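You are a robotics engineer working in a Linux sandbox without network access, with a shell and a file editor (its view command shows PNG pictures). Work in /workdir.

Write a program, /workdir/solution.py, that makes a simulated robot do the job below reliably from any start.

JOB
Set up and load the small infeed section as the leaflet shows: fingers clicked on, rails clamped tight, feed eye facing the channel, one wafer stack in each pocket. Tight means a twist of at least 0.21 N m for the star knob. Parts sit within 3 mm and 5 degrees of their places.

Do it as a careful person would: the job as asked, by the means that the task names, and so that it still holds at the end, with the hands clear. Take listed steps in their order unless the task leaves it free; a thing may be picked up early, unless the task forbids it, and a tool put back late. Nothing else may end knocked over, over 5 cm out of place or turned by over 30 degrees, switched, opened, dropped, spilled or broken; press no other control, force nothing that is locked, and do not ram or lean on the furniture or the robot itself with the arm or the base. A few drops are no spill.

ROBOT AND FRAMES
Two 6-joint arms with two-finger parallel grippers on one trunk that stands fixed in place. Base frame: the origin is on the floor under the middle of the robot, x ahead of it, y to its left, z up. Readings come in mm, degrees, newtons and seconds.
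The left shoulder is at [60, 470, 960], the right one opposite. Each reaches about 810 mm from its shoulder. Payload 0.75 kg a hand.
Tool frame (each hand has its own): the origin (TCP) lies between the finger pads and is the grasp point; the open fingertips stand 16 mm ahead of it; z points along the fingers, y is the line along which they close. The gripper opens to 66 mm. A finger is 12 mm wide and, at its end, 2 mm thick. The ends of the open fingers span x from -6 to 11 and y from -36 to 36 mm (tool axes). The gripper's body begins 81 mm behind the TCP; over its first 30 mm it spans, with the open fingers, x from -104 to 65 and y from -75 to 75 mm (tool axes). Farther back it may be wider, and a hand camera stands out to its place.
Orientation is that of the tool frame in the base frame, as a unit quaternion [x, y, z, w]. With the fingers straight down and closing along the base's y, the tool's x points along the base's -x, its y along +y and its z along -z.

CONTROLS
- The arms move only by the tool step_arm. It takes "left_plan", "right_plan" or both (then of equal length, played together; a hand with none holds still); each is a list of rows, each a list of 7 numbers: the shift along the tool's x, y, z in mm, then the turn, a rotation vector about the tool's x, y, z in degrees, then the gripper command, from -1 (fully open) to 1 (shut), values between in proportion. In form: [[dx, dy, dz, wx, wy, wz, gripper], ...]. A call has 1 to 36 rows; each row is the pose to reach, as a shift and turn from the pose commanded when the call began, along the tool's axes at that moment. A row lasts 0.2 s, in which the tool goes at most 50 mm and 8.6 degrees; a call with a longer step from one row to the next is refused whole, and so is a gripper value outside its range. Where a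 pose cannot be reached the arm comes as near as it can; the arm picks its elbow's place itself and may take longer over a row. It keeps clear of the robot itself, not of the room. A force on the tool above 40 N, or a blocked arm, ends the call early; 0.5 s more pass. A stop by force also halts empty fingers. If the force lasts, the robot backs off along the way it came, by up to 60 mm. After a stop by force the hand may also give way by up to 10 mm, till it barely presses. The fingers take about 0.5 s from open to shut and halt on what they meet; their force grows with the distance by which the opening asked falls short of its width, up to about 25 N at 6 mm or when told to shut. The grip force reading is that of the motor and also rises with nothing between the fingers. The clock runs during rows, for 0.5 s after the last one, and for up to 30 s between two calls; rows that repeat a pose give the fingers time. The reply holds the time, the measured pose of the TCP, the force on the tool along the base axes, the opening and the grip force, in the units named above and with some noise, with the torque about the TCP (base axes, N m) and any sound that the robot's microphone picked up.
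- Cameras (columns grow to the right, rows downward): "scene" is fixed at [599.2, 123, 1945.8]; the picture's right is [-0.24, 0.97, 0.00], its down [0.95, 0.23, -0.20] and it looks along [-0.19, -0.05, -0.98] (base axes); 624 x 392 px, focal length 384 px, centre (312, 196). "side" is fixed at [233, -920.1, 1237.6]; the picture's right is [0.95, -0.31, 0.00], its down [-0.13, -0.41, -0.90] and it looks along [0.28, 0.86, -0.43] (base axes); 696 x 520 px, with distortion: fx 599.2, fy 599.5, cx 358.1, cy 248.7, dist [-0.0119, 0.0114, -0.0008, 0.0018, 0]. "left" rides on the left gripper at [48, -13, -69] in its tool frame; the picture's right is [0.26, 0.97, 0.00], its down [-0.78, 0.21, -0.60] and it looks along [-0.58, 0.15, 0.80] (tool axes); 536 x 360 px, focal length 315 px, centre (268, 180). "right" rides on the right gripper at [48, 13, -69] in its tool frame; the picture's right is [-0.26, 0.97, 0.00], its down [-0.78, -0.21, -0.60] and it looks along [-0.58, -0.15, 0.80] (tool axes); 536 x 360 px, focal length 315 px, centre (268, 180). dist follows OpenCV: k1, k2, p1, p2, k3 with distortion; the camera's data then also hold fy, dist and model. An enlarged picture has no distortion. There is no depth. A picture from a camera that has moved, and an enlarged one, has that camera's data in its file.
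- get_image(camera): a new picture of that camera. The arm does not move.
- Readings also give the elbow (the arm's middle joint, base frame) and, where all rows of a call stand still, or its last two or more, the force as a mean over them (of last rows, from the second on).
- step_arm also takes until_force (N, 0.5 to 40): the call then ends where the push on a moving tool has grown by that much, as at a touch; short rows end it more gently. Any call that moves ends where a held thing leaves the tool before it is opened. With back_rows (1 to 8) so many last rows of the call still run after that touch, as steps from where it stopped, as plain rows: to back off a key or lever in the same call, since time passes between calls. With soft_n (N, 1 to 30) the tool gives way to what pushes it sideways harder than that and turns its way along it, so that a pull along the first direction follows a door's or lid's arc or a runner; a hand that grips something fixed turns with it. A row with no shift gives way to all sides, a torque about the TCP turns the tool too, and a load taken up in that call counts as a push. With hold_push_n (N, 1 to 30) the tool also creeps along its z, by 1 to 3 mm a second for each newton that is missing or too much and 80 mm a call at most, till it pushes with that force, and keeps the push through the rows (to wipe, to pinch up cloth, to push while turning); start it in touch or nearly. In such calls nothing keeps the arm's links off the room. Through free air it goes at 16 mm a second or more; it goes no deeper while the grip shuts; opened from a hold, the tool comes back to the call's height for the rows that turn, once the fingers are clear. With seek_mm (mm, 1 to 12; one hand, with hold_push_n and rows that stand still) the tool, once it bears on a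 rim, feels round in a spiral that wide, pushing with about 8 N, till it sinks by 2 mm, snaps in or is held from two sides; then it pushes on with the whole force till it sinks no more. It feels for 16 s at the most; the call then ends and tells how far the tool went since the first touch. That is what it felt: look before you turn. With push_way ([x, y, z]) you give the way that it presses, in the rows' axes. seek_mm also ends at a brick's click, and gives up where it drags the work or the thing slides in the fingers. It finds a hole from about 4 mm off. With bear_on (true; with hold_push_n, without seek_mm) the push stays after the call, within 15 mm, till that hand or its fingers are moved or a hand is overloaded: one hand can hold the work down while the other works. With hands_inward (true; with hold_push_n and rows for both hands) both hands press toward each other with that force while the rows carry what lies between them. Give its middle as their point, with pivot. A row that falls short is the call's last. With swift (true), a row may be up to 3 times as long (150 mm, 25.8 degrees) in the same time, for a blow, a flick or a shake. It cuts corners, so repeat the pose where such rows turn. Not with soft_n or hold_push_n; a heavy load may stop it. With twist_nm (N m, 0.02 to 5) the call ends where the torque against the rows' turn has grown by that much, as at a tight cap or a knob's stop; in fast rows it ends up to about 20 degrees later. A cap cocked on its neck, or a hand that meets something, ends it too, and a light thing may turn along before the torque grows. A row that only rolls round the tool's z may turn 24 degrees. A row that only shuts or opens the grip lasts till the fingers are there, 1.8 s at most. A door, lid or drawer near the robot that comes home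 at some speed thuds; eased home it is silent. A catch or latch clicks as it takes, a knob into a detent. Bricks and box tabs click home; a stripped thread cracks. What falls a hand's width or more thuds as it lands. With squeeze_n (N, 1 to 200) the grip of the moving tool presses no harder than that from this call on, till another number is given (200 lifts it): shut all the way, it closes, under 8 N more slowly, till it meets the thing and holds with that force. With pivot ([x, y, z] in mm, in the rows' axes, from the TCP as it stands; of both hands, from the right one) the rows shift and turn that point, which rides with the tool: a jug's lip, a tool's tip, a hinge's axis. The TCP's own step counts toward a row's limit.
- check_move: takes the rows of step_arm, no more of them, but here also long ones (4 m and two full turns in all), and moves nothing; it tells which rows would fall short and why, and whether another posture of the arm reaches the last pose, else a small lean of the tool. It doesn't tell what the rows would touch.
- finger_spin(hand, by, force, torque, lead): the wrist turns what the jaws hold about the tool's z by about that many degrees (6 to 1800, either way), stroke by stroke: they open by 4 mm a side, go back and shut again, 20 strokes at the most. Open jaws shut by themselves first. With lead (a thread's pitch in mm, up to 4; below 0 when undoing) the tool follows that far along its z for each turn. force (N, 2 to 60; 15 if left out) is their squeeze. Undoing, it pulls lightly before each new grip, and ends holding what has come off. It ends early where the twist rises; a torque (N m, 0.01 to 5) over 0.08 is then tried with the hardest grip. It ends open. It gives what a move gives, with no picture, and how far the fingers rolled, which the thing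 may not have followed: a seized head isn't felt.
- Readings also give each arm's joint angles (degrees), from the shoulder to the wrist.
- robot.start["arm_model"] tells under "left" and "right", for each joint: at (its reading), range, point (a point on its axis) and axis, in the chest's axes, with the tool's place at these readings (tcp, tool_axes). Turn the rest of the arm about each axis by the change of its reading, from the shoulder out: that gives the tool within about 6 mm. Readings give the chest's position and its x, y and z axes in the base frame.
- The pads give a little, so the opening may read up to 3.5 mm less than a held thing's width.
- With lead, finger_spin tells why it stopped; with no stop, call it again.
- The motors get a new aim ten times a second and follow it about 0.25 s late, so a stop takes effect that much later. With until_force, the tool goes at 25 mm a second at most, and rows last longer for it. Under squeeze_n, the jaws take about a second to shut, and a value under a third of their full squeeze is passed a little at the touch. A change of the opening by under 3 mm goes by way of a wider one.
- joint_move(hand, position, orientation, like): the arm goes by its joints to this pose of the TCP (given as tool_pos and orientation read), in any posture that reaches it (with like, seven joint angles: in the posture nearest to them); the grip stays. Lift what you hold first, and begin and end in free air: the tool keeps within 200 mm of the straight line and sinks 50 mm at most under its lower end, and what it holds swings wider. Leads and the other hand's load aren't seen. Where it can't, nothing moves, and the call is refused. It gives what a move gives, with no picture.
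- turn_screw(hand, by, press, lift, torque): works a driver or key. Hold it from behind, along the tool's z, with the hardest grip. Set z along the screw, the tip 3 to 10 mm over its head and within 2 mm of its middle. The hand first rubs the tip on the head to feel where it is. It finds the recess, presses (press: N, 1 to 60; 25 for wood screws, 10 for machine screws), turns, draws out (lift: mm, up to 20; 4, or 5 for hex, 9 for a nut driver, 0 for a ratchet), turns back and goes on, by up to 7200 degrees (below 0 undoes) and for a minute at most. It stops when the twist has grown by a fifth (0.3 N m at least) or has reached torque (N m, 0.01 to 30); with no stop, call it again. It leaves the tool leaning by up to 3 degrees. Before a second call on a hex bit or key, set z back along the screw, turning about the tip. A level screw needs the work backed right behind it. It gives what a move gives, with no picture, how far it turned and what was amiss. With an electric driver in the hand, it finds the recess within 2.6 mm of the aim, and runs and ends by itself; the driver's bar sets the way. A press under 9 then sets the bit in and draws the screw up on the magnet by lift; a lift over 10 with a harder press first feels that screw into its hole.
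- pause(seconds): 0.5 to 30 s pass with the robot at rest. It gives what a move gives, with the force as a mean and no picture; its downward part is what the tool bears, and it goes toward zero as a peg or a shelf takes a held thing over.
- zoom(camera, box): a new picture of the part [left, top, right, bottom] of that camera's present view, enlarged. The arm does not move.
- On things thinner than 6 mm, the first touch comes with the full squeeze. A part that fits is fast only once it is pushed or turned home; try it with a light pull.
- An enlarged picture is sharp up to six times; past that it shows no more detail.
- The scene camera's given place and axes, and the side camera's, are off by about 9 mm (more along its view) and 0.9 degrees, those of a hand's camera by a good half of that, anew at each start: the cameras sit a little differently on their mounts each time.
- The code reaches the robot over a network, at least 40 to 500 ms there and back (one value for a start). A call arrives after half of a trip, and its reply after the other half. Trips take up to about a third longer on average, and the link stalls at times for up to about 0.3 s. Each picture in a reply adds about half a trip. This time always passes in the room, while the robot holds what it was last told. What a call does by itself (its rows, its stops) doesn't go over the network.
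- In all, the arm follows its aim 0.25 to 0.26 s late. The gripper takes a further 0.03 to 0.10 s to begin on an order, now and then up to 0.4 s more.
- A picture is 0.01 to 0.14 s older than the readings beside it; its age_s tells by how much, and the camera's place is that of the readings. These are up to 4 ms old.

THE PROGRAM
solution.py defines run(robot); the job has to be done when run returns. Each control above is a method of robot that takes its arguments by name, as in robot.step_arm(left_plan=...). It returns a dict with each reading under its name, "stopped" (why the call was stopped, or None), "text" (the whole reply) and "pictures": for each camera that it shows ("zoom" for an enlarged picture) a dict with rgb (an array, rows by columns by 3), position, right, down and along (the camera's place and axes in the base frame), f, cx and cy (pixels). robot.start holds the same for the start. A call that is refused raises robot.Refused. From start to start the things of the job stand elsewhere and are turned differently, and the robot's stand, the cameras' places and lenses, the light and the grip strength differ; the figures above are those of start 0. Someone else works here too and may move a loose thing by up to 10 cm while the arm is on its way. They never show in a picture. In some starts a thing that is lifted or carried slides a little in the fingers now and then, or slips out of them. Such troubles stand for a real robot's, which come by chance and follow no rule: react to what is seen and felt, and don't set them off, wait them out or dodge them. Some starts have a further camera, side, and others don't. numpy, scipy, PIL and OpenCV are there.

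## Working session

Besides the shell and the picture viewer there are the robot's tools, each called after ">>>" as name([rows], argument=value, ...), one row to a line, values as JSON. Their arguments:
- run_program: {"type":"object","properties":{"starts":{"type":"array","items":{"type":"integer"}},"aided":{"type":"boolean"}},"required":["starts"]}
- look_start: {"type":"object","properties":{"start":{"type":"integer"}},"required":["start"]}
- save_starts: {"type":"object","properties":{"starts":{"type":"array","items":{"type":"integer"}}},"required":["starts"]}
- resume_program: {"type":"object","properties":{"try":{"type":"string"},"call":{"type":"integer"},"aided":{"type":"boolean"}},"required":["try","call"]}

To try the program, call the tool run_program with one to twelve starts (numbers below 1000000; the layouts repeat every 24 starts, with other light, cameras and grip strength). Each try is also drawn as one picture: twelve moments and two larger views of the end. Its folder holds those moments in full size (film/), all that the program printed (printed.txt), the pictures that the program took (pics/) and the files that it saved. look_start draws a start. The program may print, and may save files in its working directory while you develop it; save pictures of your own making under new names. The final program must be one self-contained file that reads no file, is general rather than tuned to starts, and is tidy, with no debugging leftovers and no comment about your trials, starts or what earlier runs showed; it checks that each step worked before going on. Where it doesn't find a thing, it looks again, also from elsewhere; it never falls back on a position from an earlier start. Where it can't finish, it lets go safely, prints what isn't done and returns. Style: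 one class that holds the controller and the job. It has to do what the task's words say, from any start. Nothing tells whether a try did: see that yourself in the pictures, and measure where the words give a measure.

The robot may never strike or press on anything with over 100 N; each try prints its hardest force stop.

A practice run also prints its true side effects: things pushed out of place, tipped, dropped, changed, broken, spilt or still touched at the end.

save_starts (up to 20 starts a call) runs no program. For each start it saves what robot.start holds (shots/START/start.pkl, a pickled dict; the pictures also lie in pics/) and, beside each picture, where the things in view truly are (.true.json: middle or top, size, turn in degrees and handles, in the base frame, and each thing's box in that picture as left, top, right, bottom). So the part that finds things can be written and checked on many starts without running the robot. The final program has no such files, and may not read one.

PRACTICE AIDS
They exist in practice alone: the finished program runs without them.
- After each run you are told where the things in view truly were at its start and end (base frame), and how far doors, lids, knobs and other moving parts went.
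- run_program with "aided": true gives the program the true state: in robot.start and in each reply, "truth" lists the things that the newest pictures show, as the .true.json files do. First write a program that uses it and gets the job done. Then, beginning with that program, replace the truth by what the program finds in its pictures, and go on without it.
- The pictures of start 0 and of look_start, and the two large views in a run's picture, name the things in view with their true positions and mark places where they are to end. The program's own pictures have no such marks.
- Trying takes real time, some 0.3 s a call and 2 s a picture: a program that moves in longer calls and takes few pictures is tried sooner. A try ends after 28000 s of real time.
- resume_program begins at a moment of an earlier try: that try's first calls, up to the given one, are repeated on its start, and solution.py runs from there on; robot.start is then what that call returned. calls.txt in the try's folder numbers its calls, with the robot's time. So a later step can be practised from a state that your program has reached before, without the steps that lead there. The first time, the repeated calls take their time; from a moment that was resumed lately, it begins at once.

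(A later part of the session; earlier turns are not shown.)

```bash
cd /workdir && cat src/d_control.py src/e1_survey.py src/e2_handling.py
```

```text
class Infeed:
    """The controller and the job."""

    def __init__(self, robot):
        self.robot = robot
        self.arms = [SimpleNamespace(name=hand, jaws=-1.0, errors=np.zeros(24), columns=slice(6 + 24 * k, 30 + 24 * k),
                                     way=np.zeros(6), sag=np.zeros(6), bias=np.zeros(3), aim_known=False, resting=False,
                                     part=None, grip=None, hold=None, wide=None, hues=[], hue=np.zeros(3))
                     for k, hand in enumerate(HANDS)]
        self.heard = []
        self.note(robot.start)
        for arm in self.arms:
            arm.aim = tool_pose(arm.name, arm.joints)
        self.error_sizes = np.r_[20, 20, 1, 0.05, 0.05, 2, ERROR_SIZES, ERROR_SIZES]
        self.doubt = np.diag(self.error_sizes ** 2)
        self.sightings, self.parts = [], []
        self.bed = self.bed_guess = self.leaflet = self.table = None
        self.ground = ground_of(solid(box(2000, 2000, (0, TABLE + 190))))

    # ------------------------------------------------------------------------ readings

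    def note(self, reply):
        self.reply = reply
        for line in reply["text"].splitlines():
            if "heard" in line:
                self.heard += re.findall(r"snap|click|pop|thud|crack", line)
        for arm in self.arms:
            joints = np.delete(reply[arm.name + "_joint angles"], 2)
            rates = joint_rates(arm.name, joints)[:3]
            rest = reply[arm.name + "_tool_pos"] + arm.bias - tool_pose(arm.name, joints)[:3, 3]
            arm.joints = joints + rates.T @ np.linalg.solve(rates @ rates.T + 5 * np.eye(3), rest)
            arm.opening = reply[arm.name + "_opening"]

    def true_joints(self, arm, joints):
        return joints + arm.errors[:6] + arm.errors[6:12] * weight_torques(arm.name, joints)

    def tool(self, arm, joints=None):
        """Where the tool truly is at these joint readings."""
        joints = self.true_joints(arm, arm.joints if joints is None else joints)
        return tool_pose(arm.name, joints) @ nudge(arm.errors[12:18])

    def mount(self, arm):
        return CAMERA_MOUNTS[arm.name] @ nudge(arm.errors[18:])

    def joints_at(self, arm, pose):
        """The joint readings at which the tool truly has this pose."""
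        joints = joints_for(arm.name, pose @ inverse(nudge(arm.errors[12:18]))) - arm.errors[:6]
        return joints - arm.errors[6:12] * weight_torques(arm.name, joints)

    # ------------------------------------------------------------------------ moving

    def play(self, plans, **options):
        """Sends each arm through its list of commanded poses; tells whether it got to the end."""
        moves = [list(map(between, [arm.aim, *aims], aims)) for arm, aims in plans]
        longest = np.array([48, 8.2]) * (3 if options.get("swift") else 1)
        sizes = np.linalg.norm(np.reshape(moves, (len(plans), -1, 2, 3)), axis=-1) / longest
        pieces = np.maximum(1, np.ceil(sizes.max((0, 2)))).astype(int)
        rows = [[start @ nudge(move * (k + 1) / count) for start, move, count in zip([arm.aim, *aims], steps, pieces)
                 for k in range(count)] for (arm, aims), steps in zip(plans, moves)]
        for first in range(0, len(rows[0]), 36):
            orders = {}
            for (arm, _), aims in zip(plans, rows):
                aims = aims[first:first + 36]
                orders[arm.name + "_plan"] = [[*between(arm.aim, aim).tolist(), arm.jaws] for aim in aims]
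                arm.aim = aims[-1]
            self.note(self.robot.step_arm(**orders, **options))
            if self.reply["stopped"] or "out of reach" in self.reply["text"]:
                for arm, _ in plans:
                    arm.aim, arm.aim_known = tool_pose(arm.name, arm.joints), False
                    self.find_aim(arm)
                return False
        return True

    def aims_for(self, arm, path, force=(0, 0, 0)):
        """Commanded poses that lead the joints along the path in spite of sag and friction, pressing with `force`."""
        aims = []
        for before, joints in zip([arm.joints, *path], path):
            arm.way = np.clip(arm.way + (joints - before) / 0.05, -1, 1)
            sag, slack = dead_band(arm.name, joints)
            press = GIVE * (np.asarray(force) @ joint_rates(arm.name, joints)[:3]) / RAD / 1000
            aims.append(tool_pose(arm.name, joints - sag - arm.sag + arm.way * slack + press))
        return aims

    def follow(self, *paths, **options):
        """Moves each arm along its path of joint readings and leaves it at ease."""
        plans = []
        for arm, path in paths:
            aims = self.aims_for(arm, [*path, path[-1], path[-1]])
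            arm.way, arm.joints = np.zeros(6), path[-1]
            plans.append((arm, aims + self.aims_for(arm, path[-1:])))
        return self.play(plans, **options)

    def line(self, arm, start, goal, pace):
        """Joint readings along a straight way at `pace` mm a row, slowing down at its end."""
        move = between(start, goal)
        count = int(max(np.linalg.norm(move[:3]), 4 * np.linalg.norm(move[3:])) / pace) + 1
        shares = np.r_[np.arange(1, count), count - 0.35, count] / count
        return [self.joints_at(arm, start @ nudge(move * share)) for share in shares]

    def glide(self, arm, goal, pace=20.0, **options):
        return self.follow((arm, self.line(arm, self.tool(arm), goal, pace)), **options)

    def settle(self, arm, goal, within=(0.6, 0.6, 1.5), tries=4):
        """Corrects the tool's place until it is within so many mm of the goal along each base axis."""
        for _ in range(tries):
            miss = goal[:3, 3] - self.tool(arm)[:3, 3]
            if np.linalg.norm(miss / within) < 1:
                return True
            self.follow((arm, [self.joints_at(arm, goal)]))
        return False

    def find_aim(self, arm):
        """After a call that ended early, a move by the joints makes the commanded pose known again."""
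        if not arm.aim_known:
            arm.way = np.zeros(6)
            aim = self.aims_for(arm, [arm.joints])[0]
            self.note(self.robot.joint_move(
                hand=arm.name, position=aim[:3, 3].tolist(), like=np.insert(arm.joints, 2, 0).tolist(),
                orientation=Rotation.from_matrix(aim[:3, :3]).as_quat().tolist()))
            arm.aim, arm.aim_known = aim, True

    def set_jaws(self, arms, opening, rows=2, **options):
        """Sets the jaws' opening; with no rows they get there during the next move."""
        for arm in arms:
            arm.jaws = float(np.clip(1 - opening / 33, -1, 1))
        if rows:
            self.play([(arm, [arm.aim] * rows) for arm in arms], **options)

    def lack(self, arm, pose):
        """By how much the hand, with what it holds, would have to rise from this pose to keep each margin."""
        points = hand_points(arm.name, [arm.opening, 33 * (1 - arm.jaws)]).reshape(-1, 3)
        if arm.part:
            points = np.r_[points, apply(arm.hold, arm.part.kind.points)]
        return lack(self.ground, apply(pose, points))

    def raised(self, arm, pose, margin):
        return shift(z=np.clip(self.lack(arm, pose)[MARGINS.index(margin)], 0, 90)) @ pose

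    def way_to(self, arm, goal):
        """Joint readings that lead straight up, over all that stands about, and straight down to the goal."""
        here = self.tool(arm)
        ends = [self.raised(arm, pose, MARGINS[-1]) for pose in (here, goal)]
        first, last = (self.joints_at(arm, pose) for pose in ends)
        count = int(np.linalg.norm((last - first) * [1.6, 1.8, 1.5, 1, 1, 1]) / 8) + 1
        over, lifts = np.linspace(first, last, count + 1)[1:], np.zeros(count)
        for k in range(count - 1):
            while lifts[k] < 30 and self.lack(arm, self.tool(arm, over[k] - lifts[k] * np.eye(6)[1]))[-1] > 1:
                lifts[k] += 1
        over[:-1, 1] -= (lifts - 2.5 * abs(np.subtract.outer(range(count), range(count)))).max(1)[:-1]
        rise = self.line(arm, here, ends[0], 15) if ends[0][2, 3] > here[2, 3] + 2 else []
        return [*rise, *over, *self.line(arm, ends[1], goal, 12)]

    def travel(self, arm, goal, alone=True):
        """Takes the tool to the goal; unless both hands are to work, the other one first goes to its rest."""
        for other in self.arms:
            if alone and other is not arm:
                self.rest(other)
        arm.resting = False
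        self.find_aim(arm)
        for _ in range(3):
            arrived = self.follow((arm, self.way_to(arm, goal)))
            self.check_hold(arm)
            if arrived:
                return
        raise RuntimeError(f"the {arm.name} arm is held up")

    def rest(self, arm, swing=0.0):
        if not arm.resting or swing:
            self.travel(arm, self.tool(arm, np.array([swing, -15, 100, 0, 90, 0])), alone=False)
            arm.resting = True

    # ------------------------------------------------------------------------ looking

    def look(self, arm, at=None, size=100.0):
        """A picture from the hand's camera, enlarged to show `size` mm round the point `at`."""
        if at is None:
            view = arm.wide = view_of(self.robot.get_image(camera=arm.name)["pictures"][arm.name])
        else:
            seen = apply(inverse(self.tool(arm) @ self.mount(arm)), at)
            half = arm.wide.size / 2 * np.clip(size * arm.wide.f / seen[2] / arm.wide.size[1], 1 / 6, 0.9)
            middle = np.clip(pixels(arm.wide, seen), half, arm.wide.size - half)
            frame = np.r_[middle - half, middle + half].astype(int).tolist()
            view = view_of(self.robot.zoom(camera=arm.name, box=frame)["pictures"]["zoom"])
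        view.joints = joints_for(arm.name, view.read @ inverse(CAMERA_MOUNTS[arm.name]))
        miss = (tool_pose(arm.name, view.joints) - tool_pose(arm.name, arm.joints))[:3, 3]
        arm.joints, arm.bias = view.joints, arm.bias + 0.15 * np.clip(miss, -1, 1)
        view.arm, view.hue, view.pose = arm, arm.hue, self.tool(arm) @ self.mount(arm)
        view.covered = silhouette(view, jaw_bodies(arm.opening), inverse(self.mount(arm)), 1.0)
        return view

    def expected(self, arm, joints):
        """The pose of the bed (or, with no joints, of the jaws) in the hand's camera, and its rates by the errors."""
        rates = np.zeros((6, len(self.error_sizes)))
        own = rates[:, arm.columns]
        if joints is None:
            own[:, 18:] = -adjoint(self.mount(arm))
            return inverse(self.mount(arm)), rates
        frames = [inverse(self.bed) @ frame for frame in link_frames(arm.name, self.true_joints(arm, joints))]
        origins, axes = joint_lines(arm.name, frames)
        tool = frames[-1] @ nudge(arm.errors[12:18])
        camera = tool @ self.mount(arm)
        by_joint = np.r_[np.cross(origins, axes).T * RAD, axes.T]
        own[:] = -np.c_[by_joint, by_joint * weight_torques(arm.name, joints), adjoint(tool), adjoint(camera)]
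        rates[:, :6] = np.eye(6)
        return inverse(camera), rates

    def learn(self, arm, joints, fit, blur):
        """Takes in one more sighting and works out the bed's pose and the arms' errors from all of them."""
        soften = np.linalg.inv(2 * np.eye(6) + fit.weight @ blur)
        self.sightings.append(SimpleNamespace(arm=arm, joints=joints, pose=fit.pose, weight=soften @ fit.weight,
                                              pull=soften @ fit.pull))
        for _ in range(3 if len(self.sightings) < 24 else 1):
            weight = np.diag(self.error_sizes ** -2.0)
            pull = -weight @ np.concatenate([between(self.bed_guess, self.bed), *(a.errors for a in self.arms)])
            for seen in self.sightings:
                pose, rates = self.expected(seen.arm, seen.joints)
                tug = seen.pull - seen.weight @ between(seen.pose, pose)
                seen.misfit = tug @ np.linalg.solve(seen.weight + 0.01 * np.eye(6), tug)
                trust = 1 / np.sqrt(1 + seen.misfit / 20)
                weight += trust * rates.T @ seen.weight @ rates
                pull += trust * rates.T @ tug
            self.doubt = np.linalg.inv(weight)
            change = self.doubt @ pull
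            self.bed = self.bed @ nudge(change[:6])
            for each in self.arms:
                each.errors = each.errors + change[each.columns]

    def sight_jaws(self, arm):
        view = self.look(arm)
        view.covered[:] = 0
        guess, rates = self.expected(arm, None)
        fit = search(view, jaw_lines(arm.opening), guess, rates @ self.doubt @ rates.T + spread(0.5, 0.1))
        if fit.support > 0.6:
            self.learn(arm, None, fit, spread(0.1, 0.1))

    def sight_bed(self, view):
        """Learns from what the picture shows of the bed; tells whether the bed was there."""
        arm = view.arm
        parts = [(part, part.pose) for part in self.parts]
        if arm.part:
            parts.append((arm.part, self.tool(arm) @ arm.hold))
        bodies = [apply(pose, np.concatenate(part.kind.shape.corners)) for part, pose in parts]
        view = copy.copy(view)
        view.covered = view.covered | silhouette(view, bodies, inverse(view.pose), 3.0)
        guess, rates = self.expected(arm, view.joints)
        blur = spread(0.5, 0.15, inverse(guess))
        fit = search(view, BED, guess, rates @ self.doubt @ rates.T + 4 * blur)
        seen = fit.support > 0.5 and fit.count > 60
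        if seen:
            self.learn(arm, view.joints, fit, blur)
        return seen

    def sight_table(self, view):
        """Notes the hue that the table round the bed has in this camera."""
        points = grid(self.bed[:3, 3], (200, 450), 20).reshape(-1, 3)
        uv = pixels(view, apply(inverse(view.pose), points[shown(view, points, placed(BED_BULK, self.bed).planes)]))
        tones = np.log(np.array([lookup(view.rgb[..., k], uv) for k in range(3)]).T + 12)
        view.arm.hues += [tone - tone[1] for tone in tones if tone[2] > tone[0] + 0.05]
        if view.arm.hues:
            view.arm.hue = np.median(view.arm.hues, axis=0).astype(np.float32)

    def viewpoints(self, arm, target, distance, lowest=865):
        """Free tool poses from which the hand's camera looks at the target past the jaws."""
        spot = apply(self.mount(arm), distance * unit(np.array([0, -0.27, 1])))
        outward = heading(target - shoulder(arm.name))
        turns = (turn("z", outward + swing) @ turn("y", 180 - tilt) @ turn("z", roll)
                 for swing, tilt, roll in itertools.product((-45, 0, 45), (-25, -10, 15, 35), range(-150, 151, 30)))
        poses = np.array([pose_of(target - axes[:3, :3] @ spot, axes) for axes in turns])
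        joints = joints_for(arm.name, poses) - arm.errors[:6]
        return [pose for pose in poses[(joint_room(joints) > 6) & (abs(joints[:, 3]) < 80)]
                if pose[2, 3] > lowest and self.lack(arm, pose)[-1] < -10]

    def calibrate(self, arm):
        """Looks at the jaws, and at the bed from the poses that tell most of the arm's errors; gives the good views."""
        def gain(pose):
            bed, rates = self.expected(arm, self.joints_at(arm, pose))
            return np.linalg.slogdet(spread(0.7, 0.2, inverse(bed)) + rates @ self.doubt @ rates.T)[1]

        for opening in (24, 66):
            self.set_jaws([arm], opening)
            self.sight_jaws(arm)
        views, tried = [], []
        while len(views) < 6 and len(tried) < 3 + 2 * len(views):
            target = apply(self.bed, [0, -HANDS[arm.name] * (190, 110)[len(views) % 2], DECK])
            poses = self.viewpoints(arm, target, (330, 260, 230, 200)[min(len(views), 3)], 865 if views else 930)
            tried.append(max(poses, key=lambda pose: gain(pose) - 50 * is_near(pose, tried)))
            self.travel(arm, tried[-1])
            view = self.look(arm)
            if self.sight_bed(view):
                views.append(view)
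        return views

    # ------------------------------------------------------------------------ finding the things

    def things(self, without=None):
        """All that is known to stand about, in base axes."""
        return joined(PLATFORM, placed(BED, self.bed), self.leaflet,
                      *(placed(part.kind.shape, part.pose) for part in self.parts if part is not without))

    def loose(self, kind):
        return [part for part in self.parts if part.kind is kind and part.place is None]

    def missing(self, kind):
        return len(kind.places) - sum(part.kind is kind for part in self.parts)

    def find_bed(self):
        """Finds the bed, calibrates both arms on it, and gives the views that were taken."""
        for camera, swing in (("scene", 0), ("scene", -80), ("left", 45), ("right", 45)):
            for arm in self.arms:
                self.rest(arm, swing)
            view = view_of(self.robot.get_image(camera=camera)["pictures"][camera])
            view.pose = view.read
            self.bed = self.bed_guess = rough_bed(view)
            self.sightings, self.doubt = [], np.diag(self.error_sizes ** 2)
            for arm in self.arms:
                arm.errors, arm.resting = np.zeros(24), swing <= 0
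            views = []
            for arm in self.arms:
                self.leaflet = placed(LEAFLET_ROOM, self.bed)
                self.ground = ground_of(joined(self.things(), PARTS_ROOM))
                views += self.calibrate(arm)
            if len(views) == 12 and np.median([seen.misfit for seen in self.sightings]) < 30:
                for view in views:
                    view.pose = self.tool(view.arm, view.joints) @ self.mount(view.arm)
                    self.sight_table(view)
                return views
        raise RuntimeError("the infeed bed was not found")

    def tour(self, targets, distance, points, facing, worth):
        """Goes from view to view, each time to that which shows most of the points still worth a look."""
        choices, shows, visited = [], [], []
        for arm in self.arms:
            self.set_jaws([arm], 66, 0)
            view = copy.copy(arm.wide)
            view.covered = silhouette(view, jaw_bodies(66), inverse(self.mount(arm)), 3.0)
            cv2.rectangle(view.covered, (0, 0), tuple(view.size.tolist()), 1, 36)
            bodies = joined(PLATFORM, placed(BED_BULK, self.bed)).planes
            for pose in (pose for target in targets for pose in self.viewpoints(arm, target, distance)):
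                view.pose = pose @ self.mount(arm)
                rays = view.pose[:3, 3] - points
                choices.append((arm, pose))
                shows.append(shown(view, points, bodies) * ramp(np.linalg.norm(rays, axis=1) / distance, 1.9, 1.4)
                             * ramp((unit(rays) * facing).sum(1), 0.3, 0.75))
        while choices:
            gains = [(show @ worth) * (0.3 if is_near(pose, visited) else 1) * (0.6 if arm.resting else 1)
                     / (1 + abs(joints_for(arm.name, pose) - arm.joints).max() / 400)
                     for show, (arm, pose) in zip(shows, choices)]
            (arm, pose), show = choices.pop(np.argmax(gains)), shows.pop(np.argmax(gains))
            visited.append(pose)
            worth = worth * (1 - 0.85 * show)
            self.travel(arm, pose)
            view = self.look(arm)
            self.sight_bed(view)
            view.pose = self.tool(arm) @ self.mount(arm)
            yield view

    def find_leaflet(self, views):
        """Finds the leaflet, which the hands have to keep clear of, in all views so far and a few more."""
        points = grid(apply(self.bed, [170, 0, 40]), (40, 300), 40).reshape(-1, 3)
        targets = apply(self.bed, [[150, y, 40] for y in (-150, 0, 150)])
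        spots = grid(apply(self.bed, [240, 0, 14]), (110, 160), 6).reshape(-1, 3)
        bed = placed(BED_BULK, self.bed)
        for count, view in enumerate(self.tour(targets, 400, points, unit(UP - [1, 0, 0]), np.ones(len(points)))):
            views.append(view)
            if count % 2 == 0:
                continue
            for each in views:
                each.hue = each.arm.hue
                each.covered |= silhouette(each, bed.corners, inverse(each.pose), 3.0)
            pose = likely_poses([(v, fresh_colour(v, LEAFLET, bed), ()) for v in views], LEAFLET, spots, slack=6)[0][1]
            fits = [refine(v, LEAFLET.shape, inverse(v.pose) @ pose, spread(3, 1)) for v in views]
            if sum(fit.support * fit.count for fit in fits) > 0.55 * sum(fit.count for fit in fits) + 20:
                self.leaflet = placed(LEAFLET.shape, pose)
                return
            if count > 4:
                self.leaflet = placed(LEAFLET_ROOM, self.bed @ shift(x=60))
                return

    def screens(self, view, part, things):
        """The bodies that may hide some of the part, in the camera's axes."""
        return [planes @ view.pose for planes in things.planes
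                if hidden(part.pose[None, :3, 3], view.pose[:3, 3], [planes - [0, 0, 0, part.kind.radius + 8]])[0]]

    def locate(self, arm, part):
        """Fits the part anew in an enlarged picture; tells whether it was there."""
        kind, things = part.kind, self.things(part)
        at = part.pose[:3, 3]
        if kind is RAIL:
            camera = inverse(self.tool(arm) @ self.mount(arm))
            at = max(apply(part.pose, [[-205, 0, 0], [205, 0, 0]]), key=lambda end: unit(apply(camera, end))[2])
        view = self.look(arm, at, 90 if kind.radius < 30 else 170)
        fresh, screens = fresh_colour(view, kind, things), self.screens(view, part, things)
        guesses = [part.pose]
        if kind is not RAIL:
            spots = grid([*at[:2], apply(part.pose, kind.points)[:, 2].min()], 9, 1.5).reshape(-1, 3)
            guesses += [pose for _, pose in likely_poses([(view, fresh, screens)], kind, spots, part.fallen)[:4]]
        fits = []
        for guess in guesses:
            upright = pose_of([0, 0, 0], inverse(guess))
            doubt = spread((3, 3, 2), (6, 6, 8), upright) if part.fallen else spread((3, 3, 0.6), (0.3, 0.3, 8), upright)
            if kind is RAIL:
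                doubt = spread((4, 3, 0.6), (0.3, 0.1, 0.8)) * (9 if part.fallen else 1)
            guess = inverse(view.pose) @ guess
            fit = (refine(view, kind.shape, guess, doubt, screens=screens, reach=2.5 * view.f / abs(guess[2, 3]))
                   if fits else search(view, kind.shape, guess, doubt, screens))
            fits.append(judge(view, kind, fresh, fit, screens))
        best = max(fits, key=lambda fit: fit.merit + 0.04 * (fit is fits[0]))
        if best.merit < (0.4 if part.seen else 0.58):
            return False
        part.seen = True
        part.pose = nearest([view.pose @ best.pose @ flip for flip in kind.looks], part.pose)
        if kind is EYE:
            turn_eye(view, part, things)
        return True

    def scan(self, view, middle, half, fallen):
        """Forgets the loose parts that the view shows to be gone, and notes the missing ones that it shows."""
        for part in [part for part in self.parts if part.place is None]:
            points = apply(part.pose, 0.5 * part.kind.points)
            points = points[shown(view, points, self.things(part).planes)]
            bare = lookup(tints(view)["table"], pixels(view, apply(inverse(view.pose), points)))
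            if bare.sum() > 0.6 * len(part.kind.points):
                self.forget(part)
        for kind in (RAIL, STACK, EYE, KNOB, FINGER):
            things = self.things()
            fresh = fresh_colour(view, kind, things)
            groups = np.array_split(grid(self.bed[:3, 3] - [195, 0, 0], (100, 200), 5).reshape(-1, 3), 4)
            if kind is not RAIL:
                groups = patches(view, kind, fresh, grid(middle, half, 2))[:20] if self.missing(kind) else []
            for spots in groups:
                if not self.missing(kind):
                    break
                part = SimpleNamespace(kind=kind, pose=shift(*spots.mean(0)), place=None, fallen=fallen, seen=False,
                                       votes=np.zeros(4), trouble=0)
                sight = view, fresh, self.screens(view, part, things)
                score, part.pose = likely_poses([sight], kind, spots, fallen, 4.5 if kind is RAIL else 2.0)[0]
                if score > 0.3 and not clashes(part, things) and self.locate(view.arm, part):
                    self.parts.append(part)
                    things = self.things()
                    fresh = fresh_colour(view, kind, things)

    def forget(self, part):
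        self.parts = [other for other in self.parts if other is not part]

    def survey(self, near=None, fallen=False):
        """Looks for the missing parts, round the point `near` or else all over the table."""
        if near is None:
            middle, half, distance, most = self.bed[:3, 3] - [20, 0, 0], np.array([290, 600]), 330, 18
            targets = grid(middle, (170, 440), 145).reshape(-1, 3)
        else:
            middle, half, distance, most = np.array([*near[:2], TABLE]), np.array([150, 150]), 250, 4
            targets = np.r_[[middle], ring(70, TABLE, middle, 4)]
        self.ground = ground_of(joined(self.things(), PARTS_ROOM))
        points = grid(middle, half - 20, 25).reshape(-1, 3)
        worth = under(self.ground[..., 0], points) < TABLE + 60
        worth = worth * np.exp(-0.7 * (((points - middle)[:, :2] / half) ** 2).sum(1))
        for view in itertools.islice(self.tour(targets, distance, points, UP, worth), most):
            self.scan(view, middle, half + (0 if near is None else 100), fallen)
            if not any(map(self.missing, KINDS)):
                return

    def find_lens(self, part):
        """Looks at the eye's wide faces until it is plain which of them has the lens."""
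        points = np.concatenate([apply(part.pose @ flip, LENS) for flip in FLIPS[::3]])
        facing = np.repeat([part.pose[:3, 0], -part.pose[:3, 0]], len(LENS), axis=0)
        self.ground = ground_of(self.things())
        views = self.tour([part.pose[:3, 3]], 230, points, facing, np.ones(len(points)))
        for _ in range(4):
            if part.votes[0] > 0.5 or (not part.fallen and part.votes[0] - part.votes[3] > 0.3):
                return
            view = next(views, None)
            if view:
                self.locate(view.arm, part)

    def check_hold(self, arm):
        pass
```

```bash
cd /workdir && cat src/c_vision.py src/cc_finding.py
```

```text
# ---------------------------------------------------------------------------- fitting shapes to pictures

def view_of(picture):
    """A picture made ready for fitting; `read` is the camera's pose as reported."""
    rgb = np.asarray(picture["rgb"], np.float32)
    tone = cv2.GaussianBlur(np.log(rgb + 25), (0, 0), 1.0)
    du, dv = (cv2.Sobel(tone, -1, a, b, scale=1 / 8) for a, b in ((1, 0), (0, 1)))
    grain = float(np.quantile(np.sqrt((du ** 2 + dv ** 2).sum(-1))[::4, ::4], 0.4))
    axes = np.c_[picture["right"], picture["down"], picture["along"]]
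    return SimpleNamespace(rgb=rgb, slope=np.dstack([du, dv]), faint=max(2.5 * grain, 0.008), f=picture["f"],
                           centre=np.array([picture["cx"], picture["cy"]]) - 0.5, size=np.array(rgb.shape[1::-1]),
                           read=pose_of(picture["position"], Rotation.from_matrix(axes).as_matrix()),
                           covered=np.zeros(rgb.shape[:2], np.uint8), maps={})


def pixels(view, points):
    """Pixels of points given in the camera's axes."""
    return view.centre + view.f * points[..., :2] / np.maximum(points[..., 2:], 1.0)


def lookup(image, uv, outside=0):
    """The image's values at the pixels nearest to uv."""
    u, v = np.rint(np.clip(uv[..., 0], -1, 1e4)).astype(int), np.rint(np.clip(uv[..., 1], -1, 1e4)).astype(int)
    inside = (u >= 0) & (v >= 0) & (u < image.shape[1]) & (v < image.shape[0])
    return np.where(inside, image[v * inside, u * inside], outside)


def hidden(points, eye, bodies):
    """Which points lie behind one of the convex bodies, seen from the eye."""
    result = np.zeros(len(points), bool)
    for planes in bodies:
        start = planes[:, :3] @ eye + planes[:, 3] + 0.15
        rate = (points - eye) @ planes[:, :3].T
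        crossing = -start / np.where(abs(rate) < 1e-9, 1e-9, rate)
        enters = np.where(rate <= -1e-9, crossing, 0).max(1)
        leaves = np.where(rate > -1e-9, crossing, 1).min(1)
        result |= enters < np.minimum(leaves, 1)
    return result


def edge_points(view, shape, pose, screens=(), most=400, whole=False):
    """Points on the shape's edges that should show (with `whole`, also outside the picture), in the shape's axes.

    With them come the edges' directions and, for points on the outline, the directions away from the shape.
    """
    eye = inverse(pose)[:3, 3]
    e = shape.edges
    first, second = (((eye - e[:, :3]) * e[:, k:k + 3]).sum(1) > 0 for k in (6, 9))
    shows = (first != second) | (first & (e[:, 13] > 0))
    e, rim = e[shows], (first != second)[shows]
    length = np.linalg.norm(e[:, 3:6] - e[:, :3], axis=1)
    pieces = np.ceil(length / max(0.2, length.sum() / (3 * most if whole else 8000))).astype(int)
    index = np.repeat(np.arange(len(e)), pieces)
    along = (np.arange(len(index)) - np.repeat(np.cumsum(pieces) - pieces, pieces) + 0.5) / pieces[index]
    step = e[index, 3:6] - e[index, :3]
    points = e[index, :3] + step * along[:, None]
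    extent = 10 * (length / pieces)[index]
    if not whole:
        seen = apply(pose, points)
        uv = pixels(view, seen)
        extent = np.linalg.norm(pixels(view, apply(pose, points + step / pieces[index, None])) - uv, axis=1)
        extent *= (seen[:, 2] > 15) & (uv > 3).all(1) & (uv < view.size - 4).all(1) & (lookup(view.covered, uv) == 0)
    extent *= np.minimum(1, 60 / length[index]) ** 0.6
    marks = np.cumsum(extent) // max(2.5, extent.sum() / most)
    chosen = np.flatnonzero(np.diff(marks, prepend=0))
    chosen = chosen[~hidden(points[chosen], eye, [*shape.planes, *(p @ pose for p in screens)])]
    points, index, way = points[chosen], index[chosen], unit(step[chosen])
    corner = e[index, 6:9] + e[index, 9:12]
    outward = unit(np.cross(way, points - eye))
    outward *= (np.sign((outward * corner).sum(1)) * rim[index])[:, None]
    return points + e[index, 12:13] * (np.where(rim[index, None], outward, unit(corner)) - corner), way, outward


def edge_lines(view, pose, points, way):
    """Pixels and picture normals of edge points, and how each moves along its normal as the pose changes."""
    seen = apply(pose, points)
    uv = pixels(view, seen)
    normal = unit(pixels(view, apply(pose, points + 0.1 * way)) - uv)[:, ::-1] * [1, -1]
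    pull = np.c_[normal * view.f, -(normal * (uv - view.centre)).sum(1)] / seen[:, 2:] @ pose[:3, :3]
    return uv, normal, np.c_[pull, np.cross(points, pull) * RAD]


def nearest_edges(view, uv, normal, reach):
    """Distance along each normal to the likeliest edge within reach, and that edge's strength from 0 to 1."""
    steps = np.arange(-int(reach) - 2, int(reach) + 3, dtype=np.float32)
    line = uv[:, None] + steps[:, None] * normal[:, None]
    side = (normal[:, ::-1] * [1, -1])[:, None]
    du = dv = 0
    for offset in (-1.5, 0, 1.5):
        at = (line + offset * side).astype(np.float32)
        du = du + cv2.remap(view.slope[..., :3], at, None, cv2.INTER_LINEAR) / 3
        dv = dv + cv2.remap(view.slope[..., 3:], at, None, cv2.INTER_LINEAR) / 3
    across = np.linalg.norm(du * normal[:, :1, None] + dv * normal[:, 1:, None], axis=-1)
    askew = np.linalg.norm(du * side[..., :1] + dv * side[..., 1:], axis=-1)
    before, here, after = across[:, :-2], across[:, 1:-1], across[:, 2:]
    peak = (here >= before) & (here > after) & (here > 0.8 * view.faint) & (here > 1.5 * askew[:, 1:-1])
    strength = peak * here / (here + 2 * view.faint) * (lookup(view.covered, line[:, 1:-1], 1) == 0)
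    rows, best = np.arange(len(uv)), np.argmax(strength * np.exp(-(steps[1:-1] / reach) ** 2), axis=1)
    bend = (before + after - 2 * here)[rows, best]
    return steps[1:-1][best] + 0.5 * (before - after)[rows, best] / np.minimum(bend, -1e-9), strength[rows, best]


def refine(view, shape, guess, cov, start=None, screens=(), reach=6.0, most=400):
    """Pulls the shape's edges onto those in the picture. Poses are in the camera's axes.

    The result holds the pose, the share of edge points that met an edge, and what the picture alone says
    about changes of that pose (`weight` and `pull`, the two sides of the normal equations).
    """
    pose, prior = guess if start is None else start, np.linalg.inv(cov)
    fit = SimpleNamespace(pose=pose, support=0.0, count=0, weight=np.zeros((6, 6)), pull=np.zeros(6), strain=0.0)
    for stage, width in enumerate(np.geomspace(max(reach, 2.5), 2.0, 7)):
        if stage % 2 == 0:
            points, way, outward = edge_points(view, shape, pose, screens, most)
        if len(points) < 8:
            return fit
        uv, normal, rates = edge_lines(view, pose, points, way)
        noise = np.hypot(0.5, shape.rough * np.linalg.norm(rates[:, :3], axis=1))
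        width = max(width, 2.5 * float(np.median(noise)))
        gap, strength = nearest_edges(view, uv, normal, width)
        gap = np.where(strength > 0, gap, 0)
        drift, change = between(guess, pose), np.zeros(6)
        for _ in range(4):
            miss = gap - rates @ change
            trust = strength / (1 + (miss / np.maximum(noise, width / 4)) ** 2) ** 2 / noise ** 2
            trust *= min(1.0, 40 / len(points))
            weight = rates.T @ (trust[:, None] * rates)
            change = np.linalg.solve(weight + prior, rates.T @ (trust * gap) - prior @ drift)
        pose = pose @ nudge(change)
    miss, drift = gap - rates @ change, between(guess, pose)
    met = (strength > 0) & (abs(miss) < 2 * noise)
    return SimpleNamespace(pose=pose, support=float(met.mean()), count=len(points), weight=weight,
                           pull=rates.T @ (trust * miss), strain=float(np.sqrt(drift @ prior @ drift)),
                           points=points, way=way, met=met, outward=outward)


def edge_distances(view):
    """For each of eight directions, every pixel's distance to the nearest edge that faces that way."""
    if "edges" not in view.maps:
        du, dv = view.slope[..., :3], view.slope[..., 3:]
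        uu, vv, uv = (du * du).sum(-1), (dv * dv).sum(-1), (du * dv).sum(-1)
        facing, size = 0.5 * np.arctan2(2 * uv, uu - vv), np.sqrt(uu + vv) * 100 / view.faint
        thin = cv2.Canny((size * np.cos(facing)).astype(np.int16), (size * np.sin(facing)).astype(np.int16),
                         130, 220, L2gradient=True) > 0
        view.maps["edges"] = np.stack([
            cv2.distanceTransform((~(thin & (abs(wrap(facing / RAD - 22.5 * k, 180)) < 22))).astype(np.uint8),
                                  cv2.DIST_L2, 3) for k in range(8)])
    return view.maps["edges"]


def search(view, shape, guess, cov, screens=(), tries=4, most=400):
    """Looks for the shape anywhere within the spread `cov` round the guess, and refines the best finds."""
    points, way, _ = edge_points(view, shape, guess, screens, 220)
    if len(points) < 8:
        return refine(view, shape, guess, cov, screens=screens)
    _, normal, rates = edge_lines(view, guess, points, way)
    blur = float(np.median(np.sqrt(((rates @ cov) * rates).sum(1))))
    if blur < 2.5:
        return refine(view, shape, guess, cov, screens=screens, most=most)
    facing = np.rint(np.arctan2(normal[:, 1], normal[:, 0]) / RAD / 22.5).astype(int) % 8
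    distances, root = edge_distances(view), np.linalg.cholesky(cov)
    dice = np.random.default_rng(0)

    def spots(draws):
        changes = draws @ root.T
        axes = guess[:3, :3] @ Rotation.from_rotvec(changes[:, 3:] * RAD).as_matrix()
        seen = points.astype(np.float32) @ axes.transpose(0, 2, 1).astype(np.float32)
        return pixels(view, seen + apply(guess, changes[:, :3])[:, None].astype(np.float32))

    draws = 1.15 * dice.standard_normal((2500, 6))
    finest = max(2.5, 0.6 * view.f / float(np.median(apply(guess, points)[:, 2])))
    for width in np.geomspace(max(0.6 * blur, finest), finest, 5):
        uv = spots(draws)
        u, v = (np.clip(np.rint(uv[..., k]), 0, view.size[k] - 1).astype(int) for k in (0, 1))
        lost = (abs(uv[..., 0] - u) > 1) | (abs(uv[..., 1] - v) > 1) | (view.covered[v, u] > 0)
        score = np.where(lost, 0.3, np.maximum(0, 1 - distances[facing, v, u] / width)).mean(1)
        order = np.argsort(0.002 * (draws ** 2).sum(1) - score)[:300]
        leaders, free = [], np.ones(len(order), bool)
        while free.any() and len(leaders) < 30:
            leaders.append(order[np.argmax(free)])
            free &= abs(uv[order] - uv[leaders[-1]]).mean((1, 2)) > 0.4 * width
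        best = draws[leaders]
        steps = dice.standard_normal((1200, 6)) * dice.uniform(0.1, 0.7, (1200, 1)) * width / blur
        draws = np.r_[best, best[(len(best) * dice.random(1200) ** 2).astype(int)] + steps]
    fits = [refine(view, shape, guess, cov, guess @ nudge(root @ draw), screens, 2.4 * finest, most)
            for draw in best[:tries]]
    return max(fits, key=lambda fit: fit.support - 0.003 * fit.strain ** 2)


# ---------------------------------------------------------------------------- finding things in pictures

def ramp(value, low, high):
    return np.clip((value - low) / (high - low), 0, 1)


def silhouette(view, bodies, pose, margin):
    """What these convex bodies, given by their corners, cover in the picture, with `margin` mm round them."""
    mask = np.zeros(view.size[::-1], np.uint8)
    for corners in bodies:
        seen = apply(pose, corners)
        ahead, behind = seen[seen[:, 2] > 8][:, None], seen[seen[:, 2] <= 8]
        if len(ahead):
            cuts = ahead + (behind - ahead) * (ahead[..., 2:] - 8) / (ahead - behind)[..., 2:]
            hull = cv2.convexHull(pixels(view, np.r_[ahead[:, 0], cuts.reshape(-1, 3)]).astype(np.int32))
            cv2.fillConvexPoly(mask, hull, 1)
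            cv2.polylines(mask, [hull], True, 1, int(2 * margin * view.f / np.linalg.norm(seen.mean(0))) + 1)
    return mask


def shown(view, points, bodies=()):
    """Which points, given in base axes, the picture shows."""
    seen = apply(inverse(view.pose), points)
    return ((seen[:, 2] > 20) & (lookup(view.covered, pixels(view, seen), 1) == 0)
            & ~hidden(points, view.pose[:3, 3], bodies))


def tints(view):
    """How pale, dark, blue, red or like the table each pixel is, judged by the table's hue in that camera."""
    if "table" not in view.maps:
        r, g, b = np.moveaxis(np.log(cv2.GaussianBlur(view.rgb, (0, 0), 0.8) + 12) - view.hue, -1, 0)
        table = (abs(r - b) < 0.1) & (abs(b - g) < 0.07) & (g > np.log(75)) & (view.covered == 0)
        light = g - (np.median(g[table]) if table.mean() > 0.02 else np.log(125))
        grey, red, blue = ramp(r - b, 0.13, 0.28), ramp(r - g, 0.55, 0.8), ramp(b - g, 0.14, 0.26)
        other = 1 - np.maximum(red, blue)
        dark = ramp(-light, 0.3, 0.55) * np.maximum(grey, ramp(-light, 0.6, 0.8)) * other
        pale = np.maximum(grey, ramp(light, 0.4, 0.6)) * (1 - ramp(-light, 0.45, 0.7)) * other
        view.maps.update(pale=pale, dark=dark, blue=1 - other, red=red, table=other * (1 - np.maximum(pale, dark)))
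    return view.maps


def fresh_colour(view, kind, things):
    """For each pixel: 1 for the part's colour where no known thing accounts for it, -1 for the bare table."""
    if things is not view.maps.get("things"):
        view.maps.update(things=things, known=silhouette(view, things.corners, inverse(view.pose), 2.0))
    own, table = tints(view)[kind.tint], tints(view)["table"]
    return (own * (1 - view.maps["known"]) - table - 0.4 * (1 - own - table)) * (1 - view.covered)


def rough_bed(view):
    """The bed's middle to a few centimetres, by its yellow carriers and red post."""
    x, y = np.meshgrid(np.arange(200, 900, 2.0), np.arange(-700, 700, 2.0), indexing="ij")

    def colours(height):
        uv = pixels(view, apply(inverse(view.pose), np.dstack([x, y, np.full_like(x, TABLE + height)])))
        return np.moveaxis(cv2.remap(view.rgb, uv.astype(np.float32), None, cv2.INTER_LINEAR) + 12, -1, 0)

    def patch(image, size, at=(0, 0)):
        return np.roll(cv2.blur(image, (size[1] // 2 | 1, size[0] // 2 | 1)), [-int(a) // 2 for a in at], (0, 1))

    r, g, b = colours(40)
    yellow, blue = np.clip((np.minimum(r, 1.15 * g) - b) / r - 0.2, 0, 0.3), np.clip((b - r) / b - 0.08, 0, 0.15)
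    r, g, b = colours(60)
    red = np.clip((r - np.maximum(g, b)) / r - 0.15, 0, 0.3)
    score = (sum(patch(yellow, (16, 26), (0, 78 * k)) for k in range(-3, 4)) + 3 * patch(red, (22, 28), (88, -40))
             - 30 * patch(blue, (150, 520)))
    best = np.argmax(score)
    return shift(x.flat[best], y.flat[best], TABLE)


def grid(middle, half, step):
    """Points that cover a level rectangle."""
    x, y = np.meshgrid(*(np.arange(-(h // step), h // step + 1) * step for h in np.broadcast_to(half, 2)),
                       indexing="ij")
    return np.dstack([x, y, 0 * x]) + middle


def patches(view, kind, fresh, area):
    """Groups of spots, out of a 2 mm grid, over which the picture shows a lump of the part's colour."""
    uv = pixels(view, apply(inverse(view.pose), area + 0.6 * kind.rests[0][:3, 3]))
    own, width = lookup(fresh, uv).astype(np.float32), int(0.4 * np.ptp(kind.points, axis=0).min()) - 2
    core = cv2.blur(own, (width | 1,) * 2) > 0.55
    core &= cv2.blur(np.maximum(own, 0), (int(1.6 * kind.radius) | 1,) * 2) < 0.5
    count, labels = cv2.connectedComponents(cv2.dilate(core.astype(np.uint8), np.ones((9, 9))))
    groups = []
    for label in range(1, count):
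        spots = area[labels == label]
        pieces = np.ceil((np.ptp(spots, axis=0) + 1) / 70)
        cells = ((spots - spots.min(0)) * pieces // (np.ptp(spots, axis=0) + 1)) @ [100, 1, 0]
        groups += [spots[cells == cell] for cell in np.unique(cells)]
    return groups


def outline_scores(view, kind, fresh, spots, stance, slack, screens=()):
    """For a part in this stance at each spot, how well its edges and colour suit the picture, from -1 to 1."""
    middle = spots.mean(0)
    pose = inverse(view.pose) @ shift(*middle) @ stance
    points, way, outward = edge_points(view, kind.face, pose, screens, 70, whole=True)
    if len(points) < 10:
        return np.zeros(len(spots))
    offsets = ((spots - middle) @ view.pose[:3, :3])[:, None].astype(np.float32)
    inner, outer = flanks(kind, pose, points, outward, 0.8 * slack + 0.5)
    uv, inner, outer = (pixels(view, apply(pose, p).astype(np.float32) + offsets) for p in (points, inner, outer))
    normal = edge_lines(view, pose, points, way)[1]
    facing = np.rint(np.arctan2(normal[:, 1], normal[:, 0]) / RAD / 22.5).astype(int) % 8
    u, v = (np.clip(np.rint(uv[..., k]), 0, view.size[k] - 1).astype(int) for k in (0, 1))
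    reach = 1.5 + 1.3 * slack * view.f / np.linalg.norm(pose[:3, 3])
    edges = (np.maximum(0, 1 - edge_distances(view)[facing, v, u] / reach) - 0.3) * (lookup(view.covered, uv, 1) == 0)
    colour = (lookup(fresh, inner).sum(1) - lookup(fresh, outer).sum(1)) / max(2 * inner.shape[1], 50)
    return 0.7 * edges.sum(1) / max(len(points), 45) + 0.5 * colour


def flanks(kind, pose, points, outward, depth):
    """Points just inside and just outside the part's outline."""
    eye = inverse(pose)[:3, 3]
    outer = points + depth * outward
    free = outward.any(1) & ~hidden(2 * outer - eye, eye, kind.face.planes)
    return (points - depth * outward)[free], outer[free]


def likely_poses(sights, kind, spots, fallen=False, slack=2.0):
    """The best place for each stance of a part, best first. A sight is a view, its fresh colour and its screens."""
    found = []
    for number, rest in enumerate(kind.rests if fallen else kind.rests[:1]):
        for yaw in range(0, 180, 15) if number else kind.yaws:
            stance = turn("z", yaw) @ rest
            scores = sum(outline_scores(view, kind, fresh, spots, stance, slack, screens)
                         for view, fresh, screens in sights)
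            found.append((scores.max(), shift(*spots[scores.argmax()]) @ stance))
    return sorted(found, key=lambda find: -find[0])


def judge(view, kind, fresh, fit, screens):
    """Gives a fit its merit: the edges that it meets, less the wrong colours inside and outside its outline."""
    fit.merit = 0.0
    if fit.count:
        points, _, outward = edge_points(view, kind.face, fit.pose, screens)
        inner, outer = (pixels(view, apply(fit.pose, flank)) for flank in flanks(kind, fit.pose, points, outward, 2.5))
        own, hollow, crowded = (marks.sum() / max(len(marks), 1) for marks in (
            lookup(tints(view)[kind.tint], inner), lookup(fresh, inner) < -0.6, lookup(fresh, outer) > 0.5))
        fit.merit = (fit.support - hollow - 0.5 * crowded - max(0, 0.5 - own)) * min(1.0, fit.count / 70)
    return fit


def clashes(part, things):
    """Whether the part would stand inside one of the things."""
    points = apply(part.pose, 0.7 * part.kind.points)
    return any((points @ planes[:, :3].T + planes[:, 3] < 0).all(1).mean() > 0.1 for planes in things.planes)


def turn_eye(view, part, things):
    """The eye's box looks alike in four ways; this takes the one that best suits where red was seen and not seen."""
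    poses = [part.pose @ flip for flip in FLIPS]
    for k, pose in enumerate(poses):
        points = apply(pose, LENS)
        plain = shown(view, points, things.planes) * ramp(unit(view.pose[:3, 3] - points) @ pose[:3, 0], 0.15, 0.35)
        red = lookup(tints(view)["red"], pixels(view, apply(inverse(view.pose), points)))
        part.votes[k] += (plain * (2 * red - 0.6)).mean()
    best = np.argmax(part.votes + [(0.05 if part.fallen else 9) * pose[2, 2] for pose in poses])
    part.pose, part.votes = poses[best], part.votes[np.arange(4) ^ best]
```

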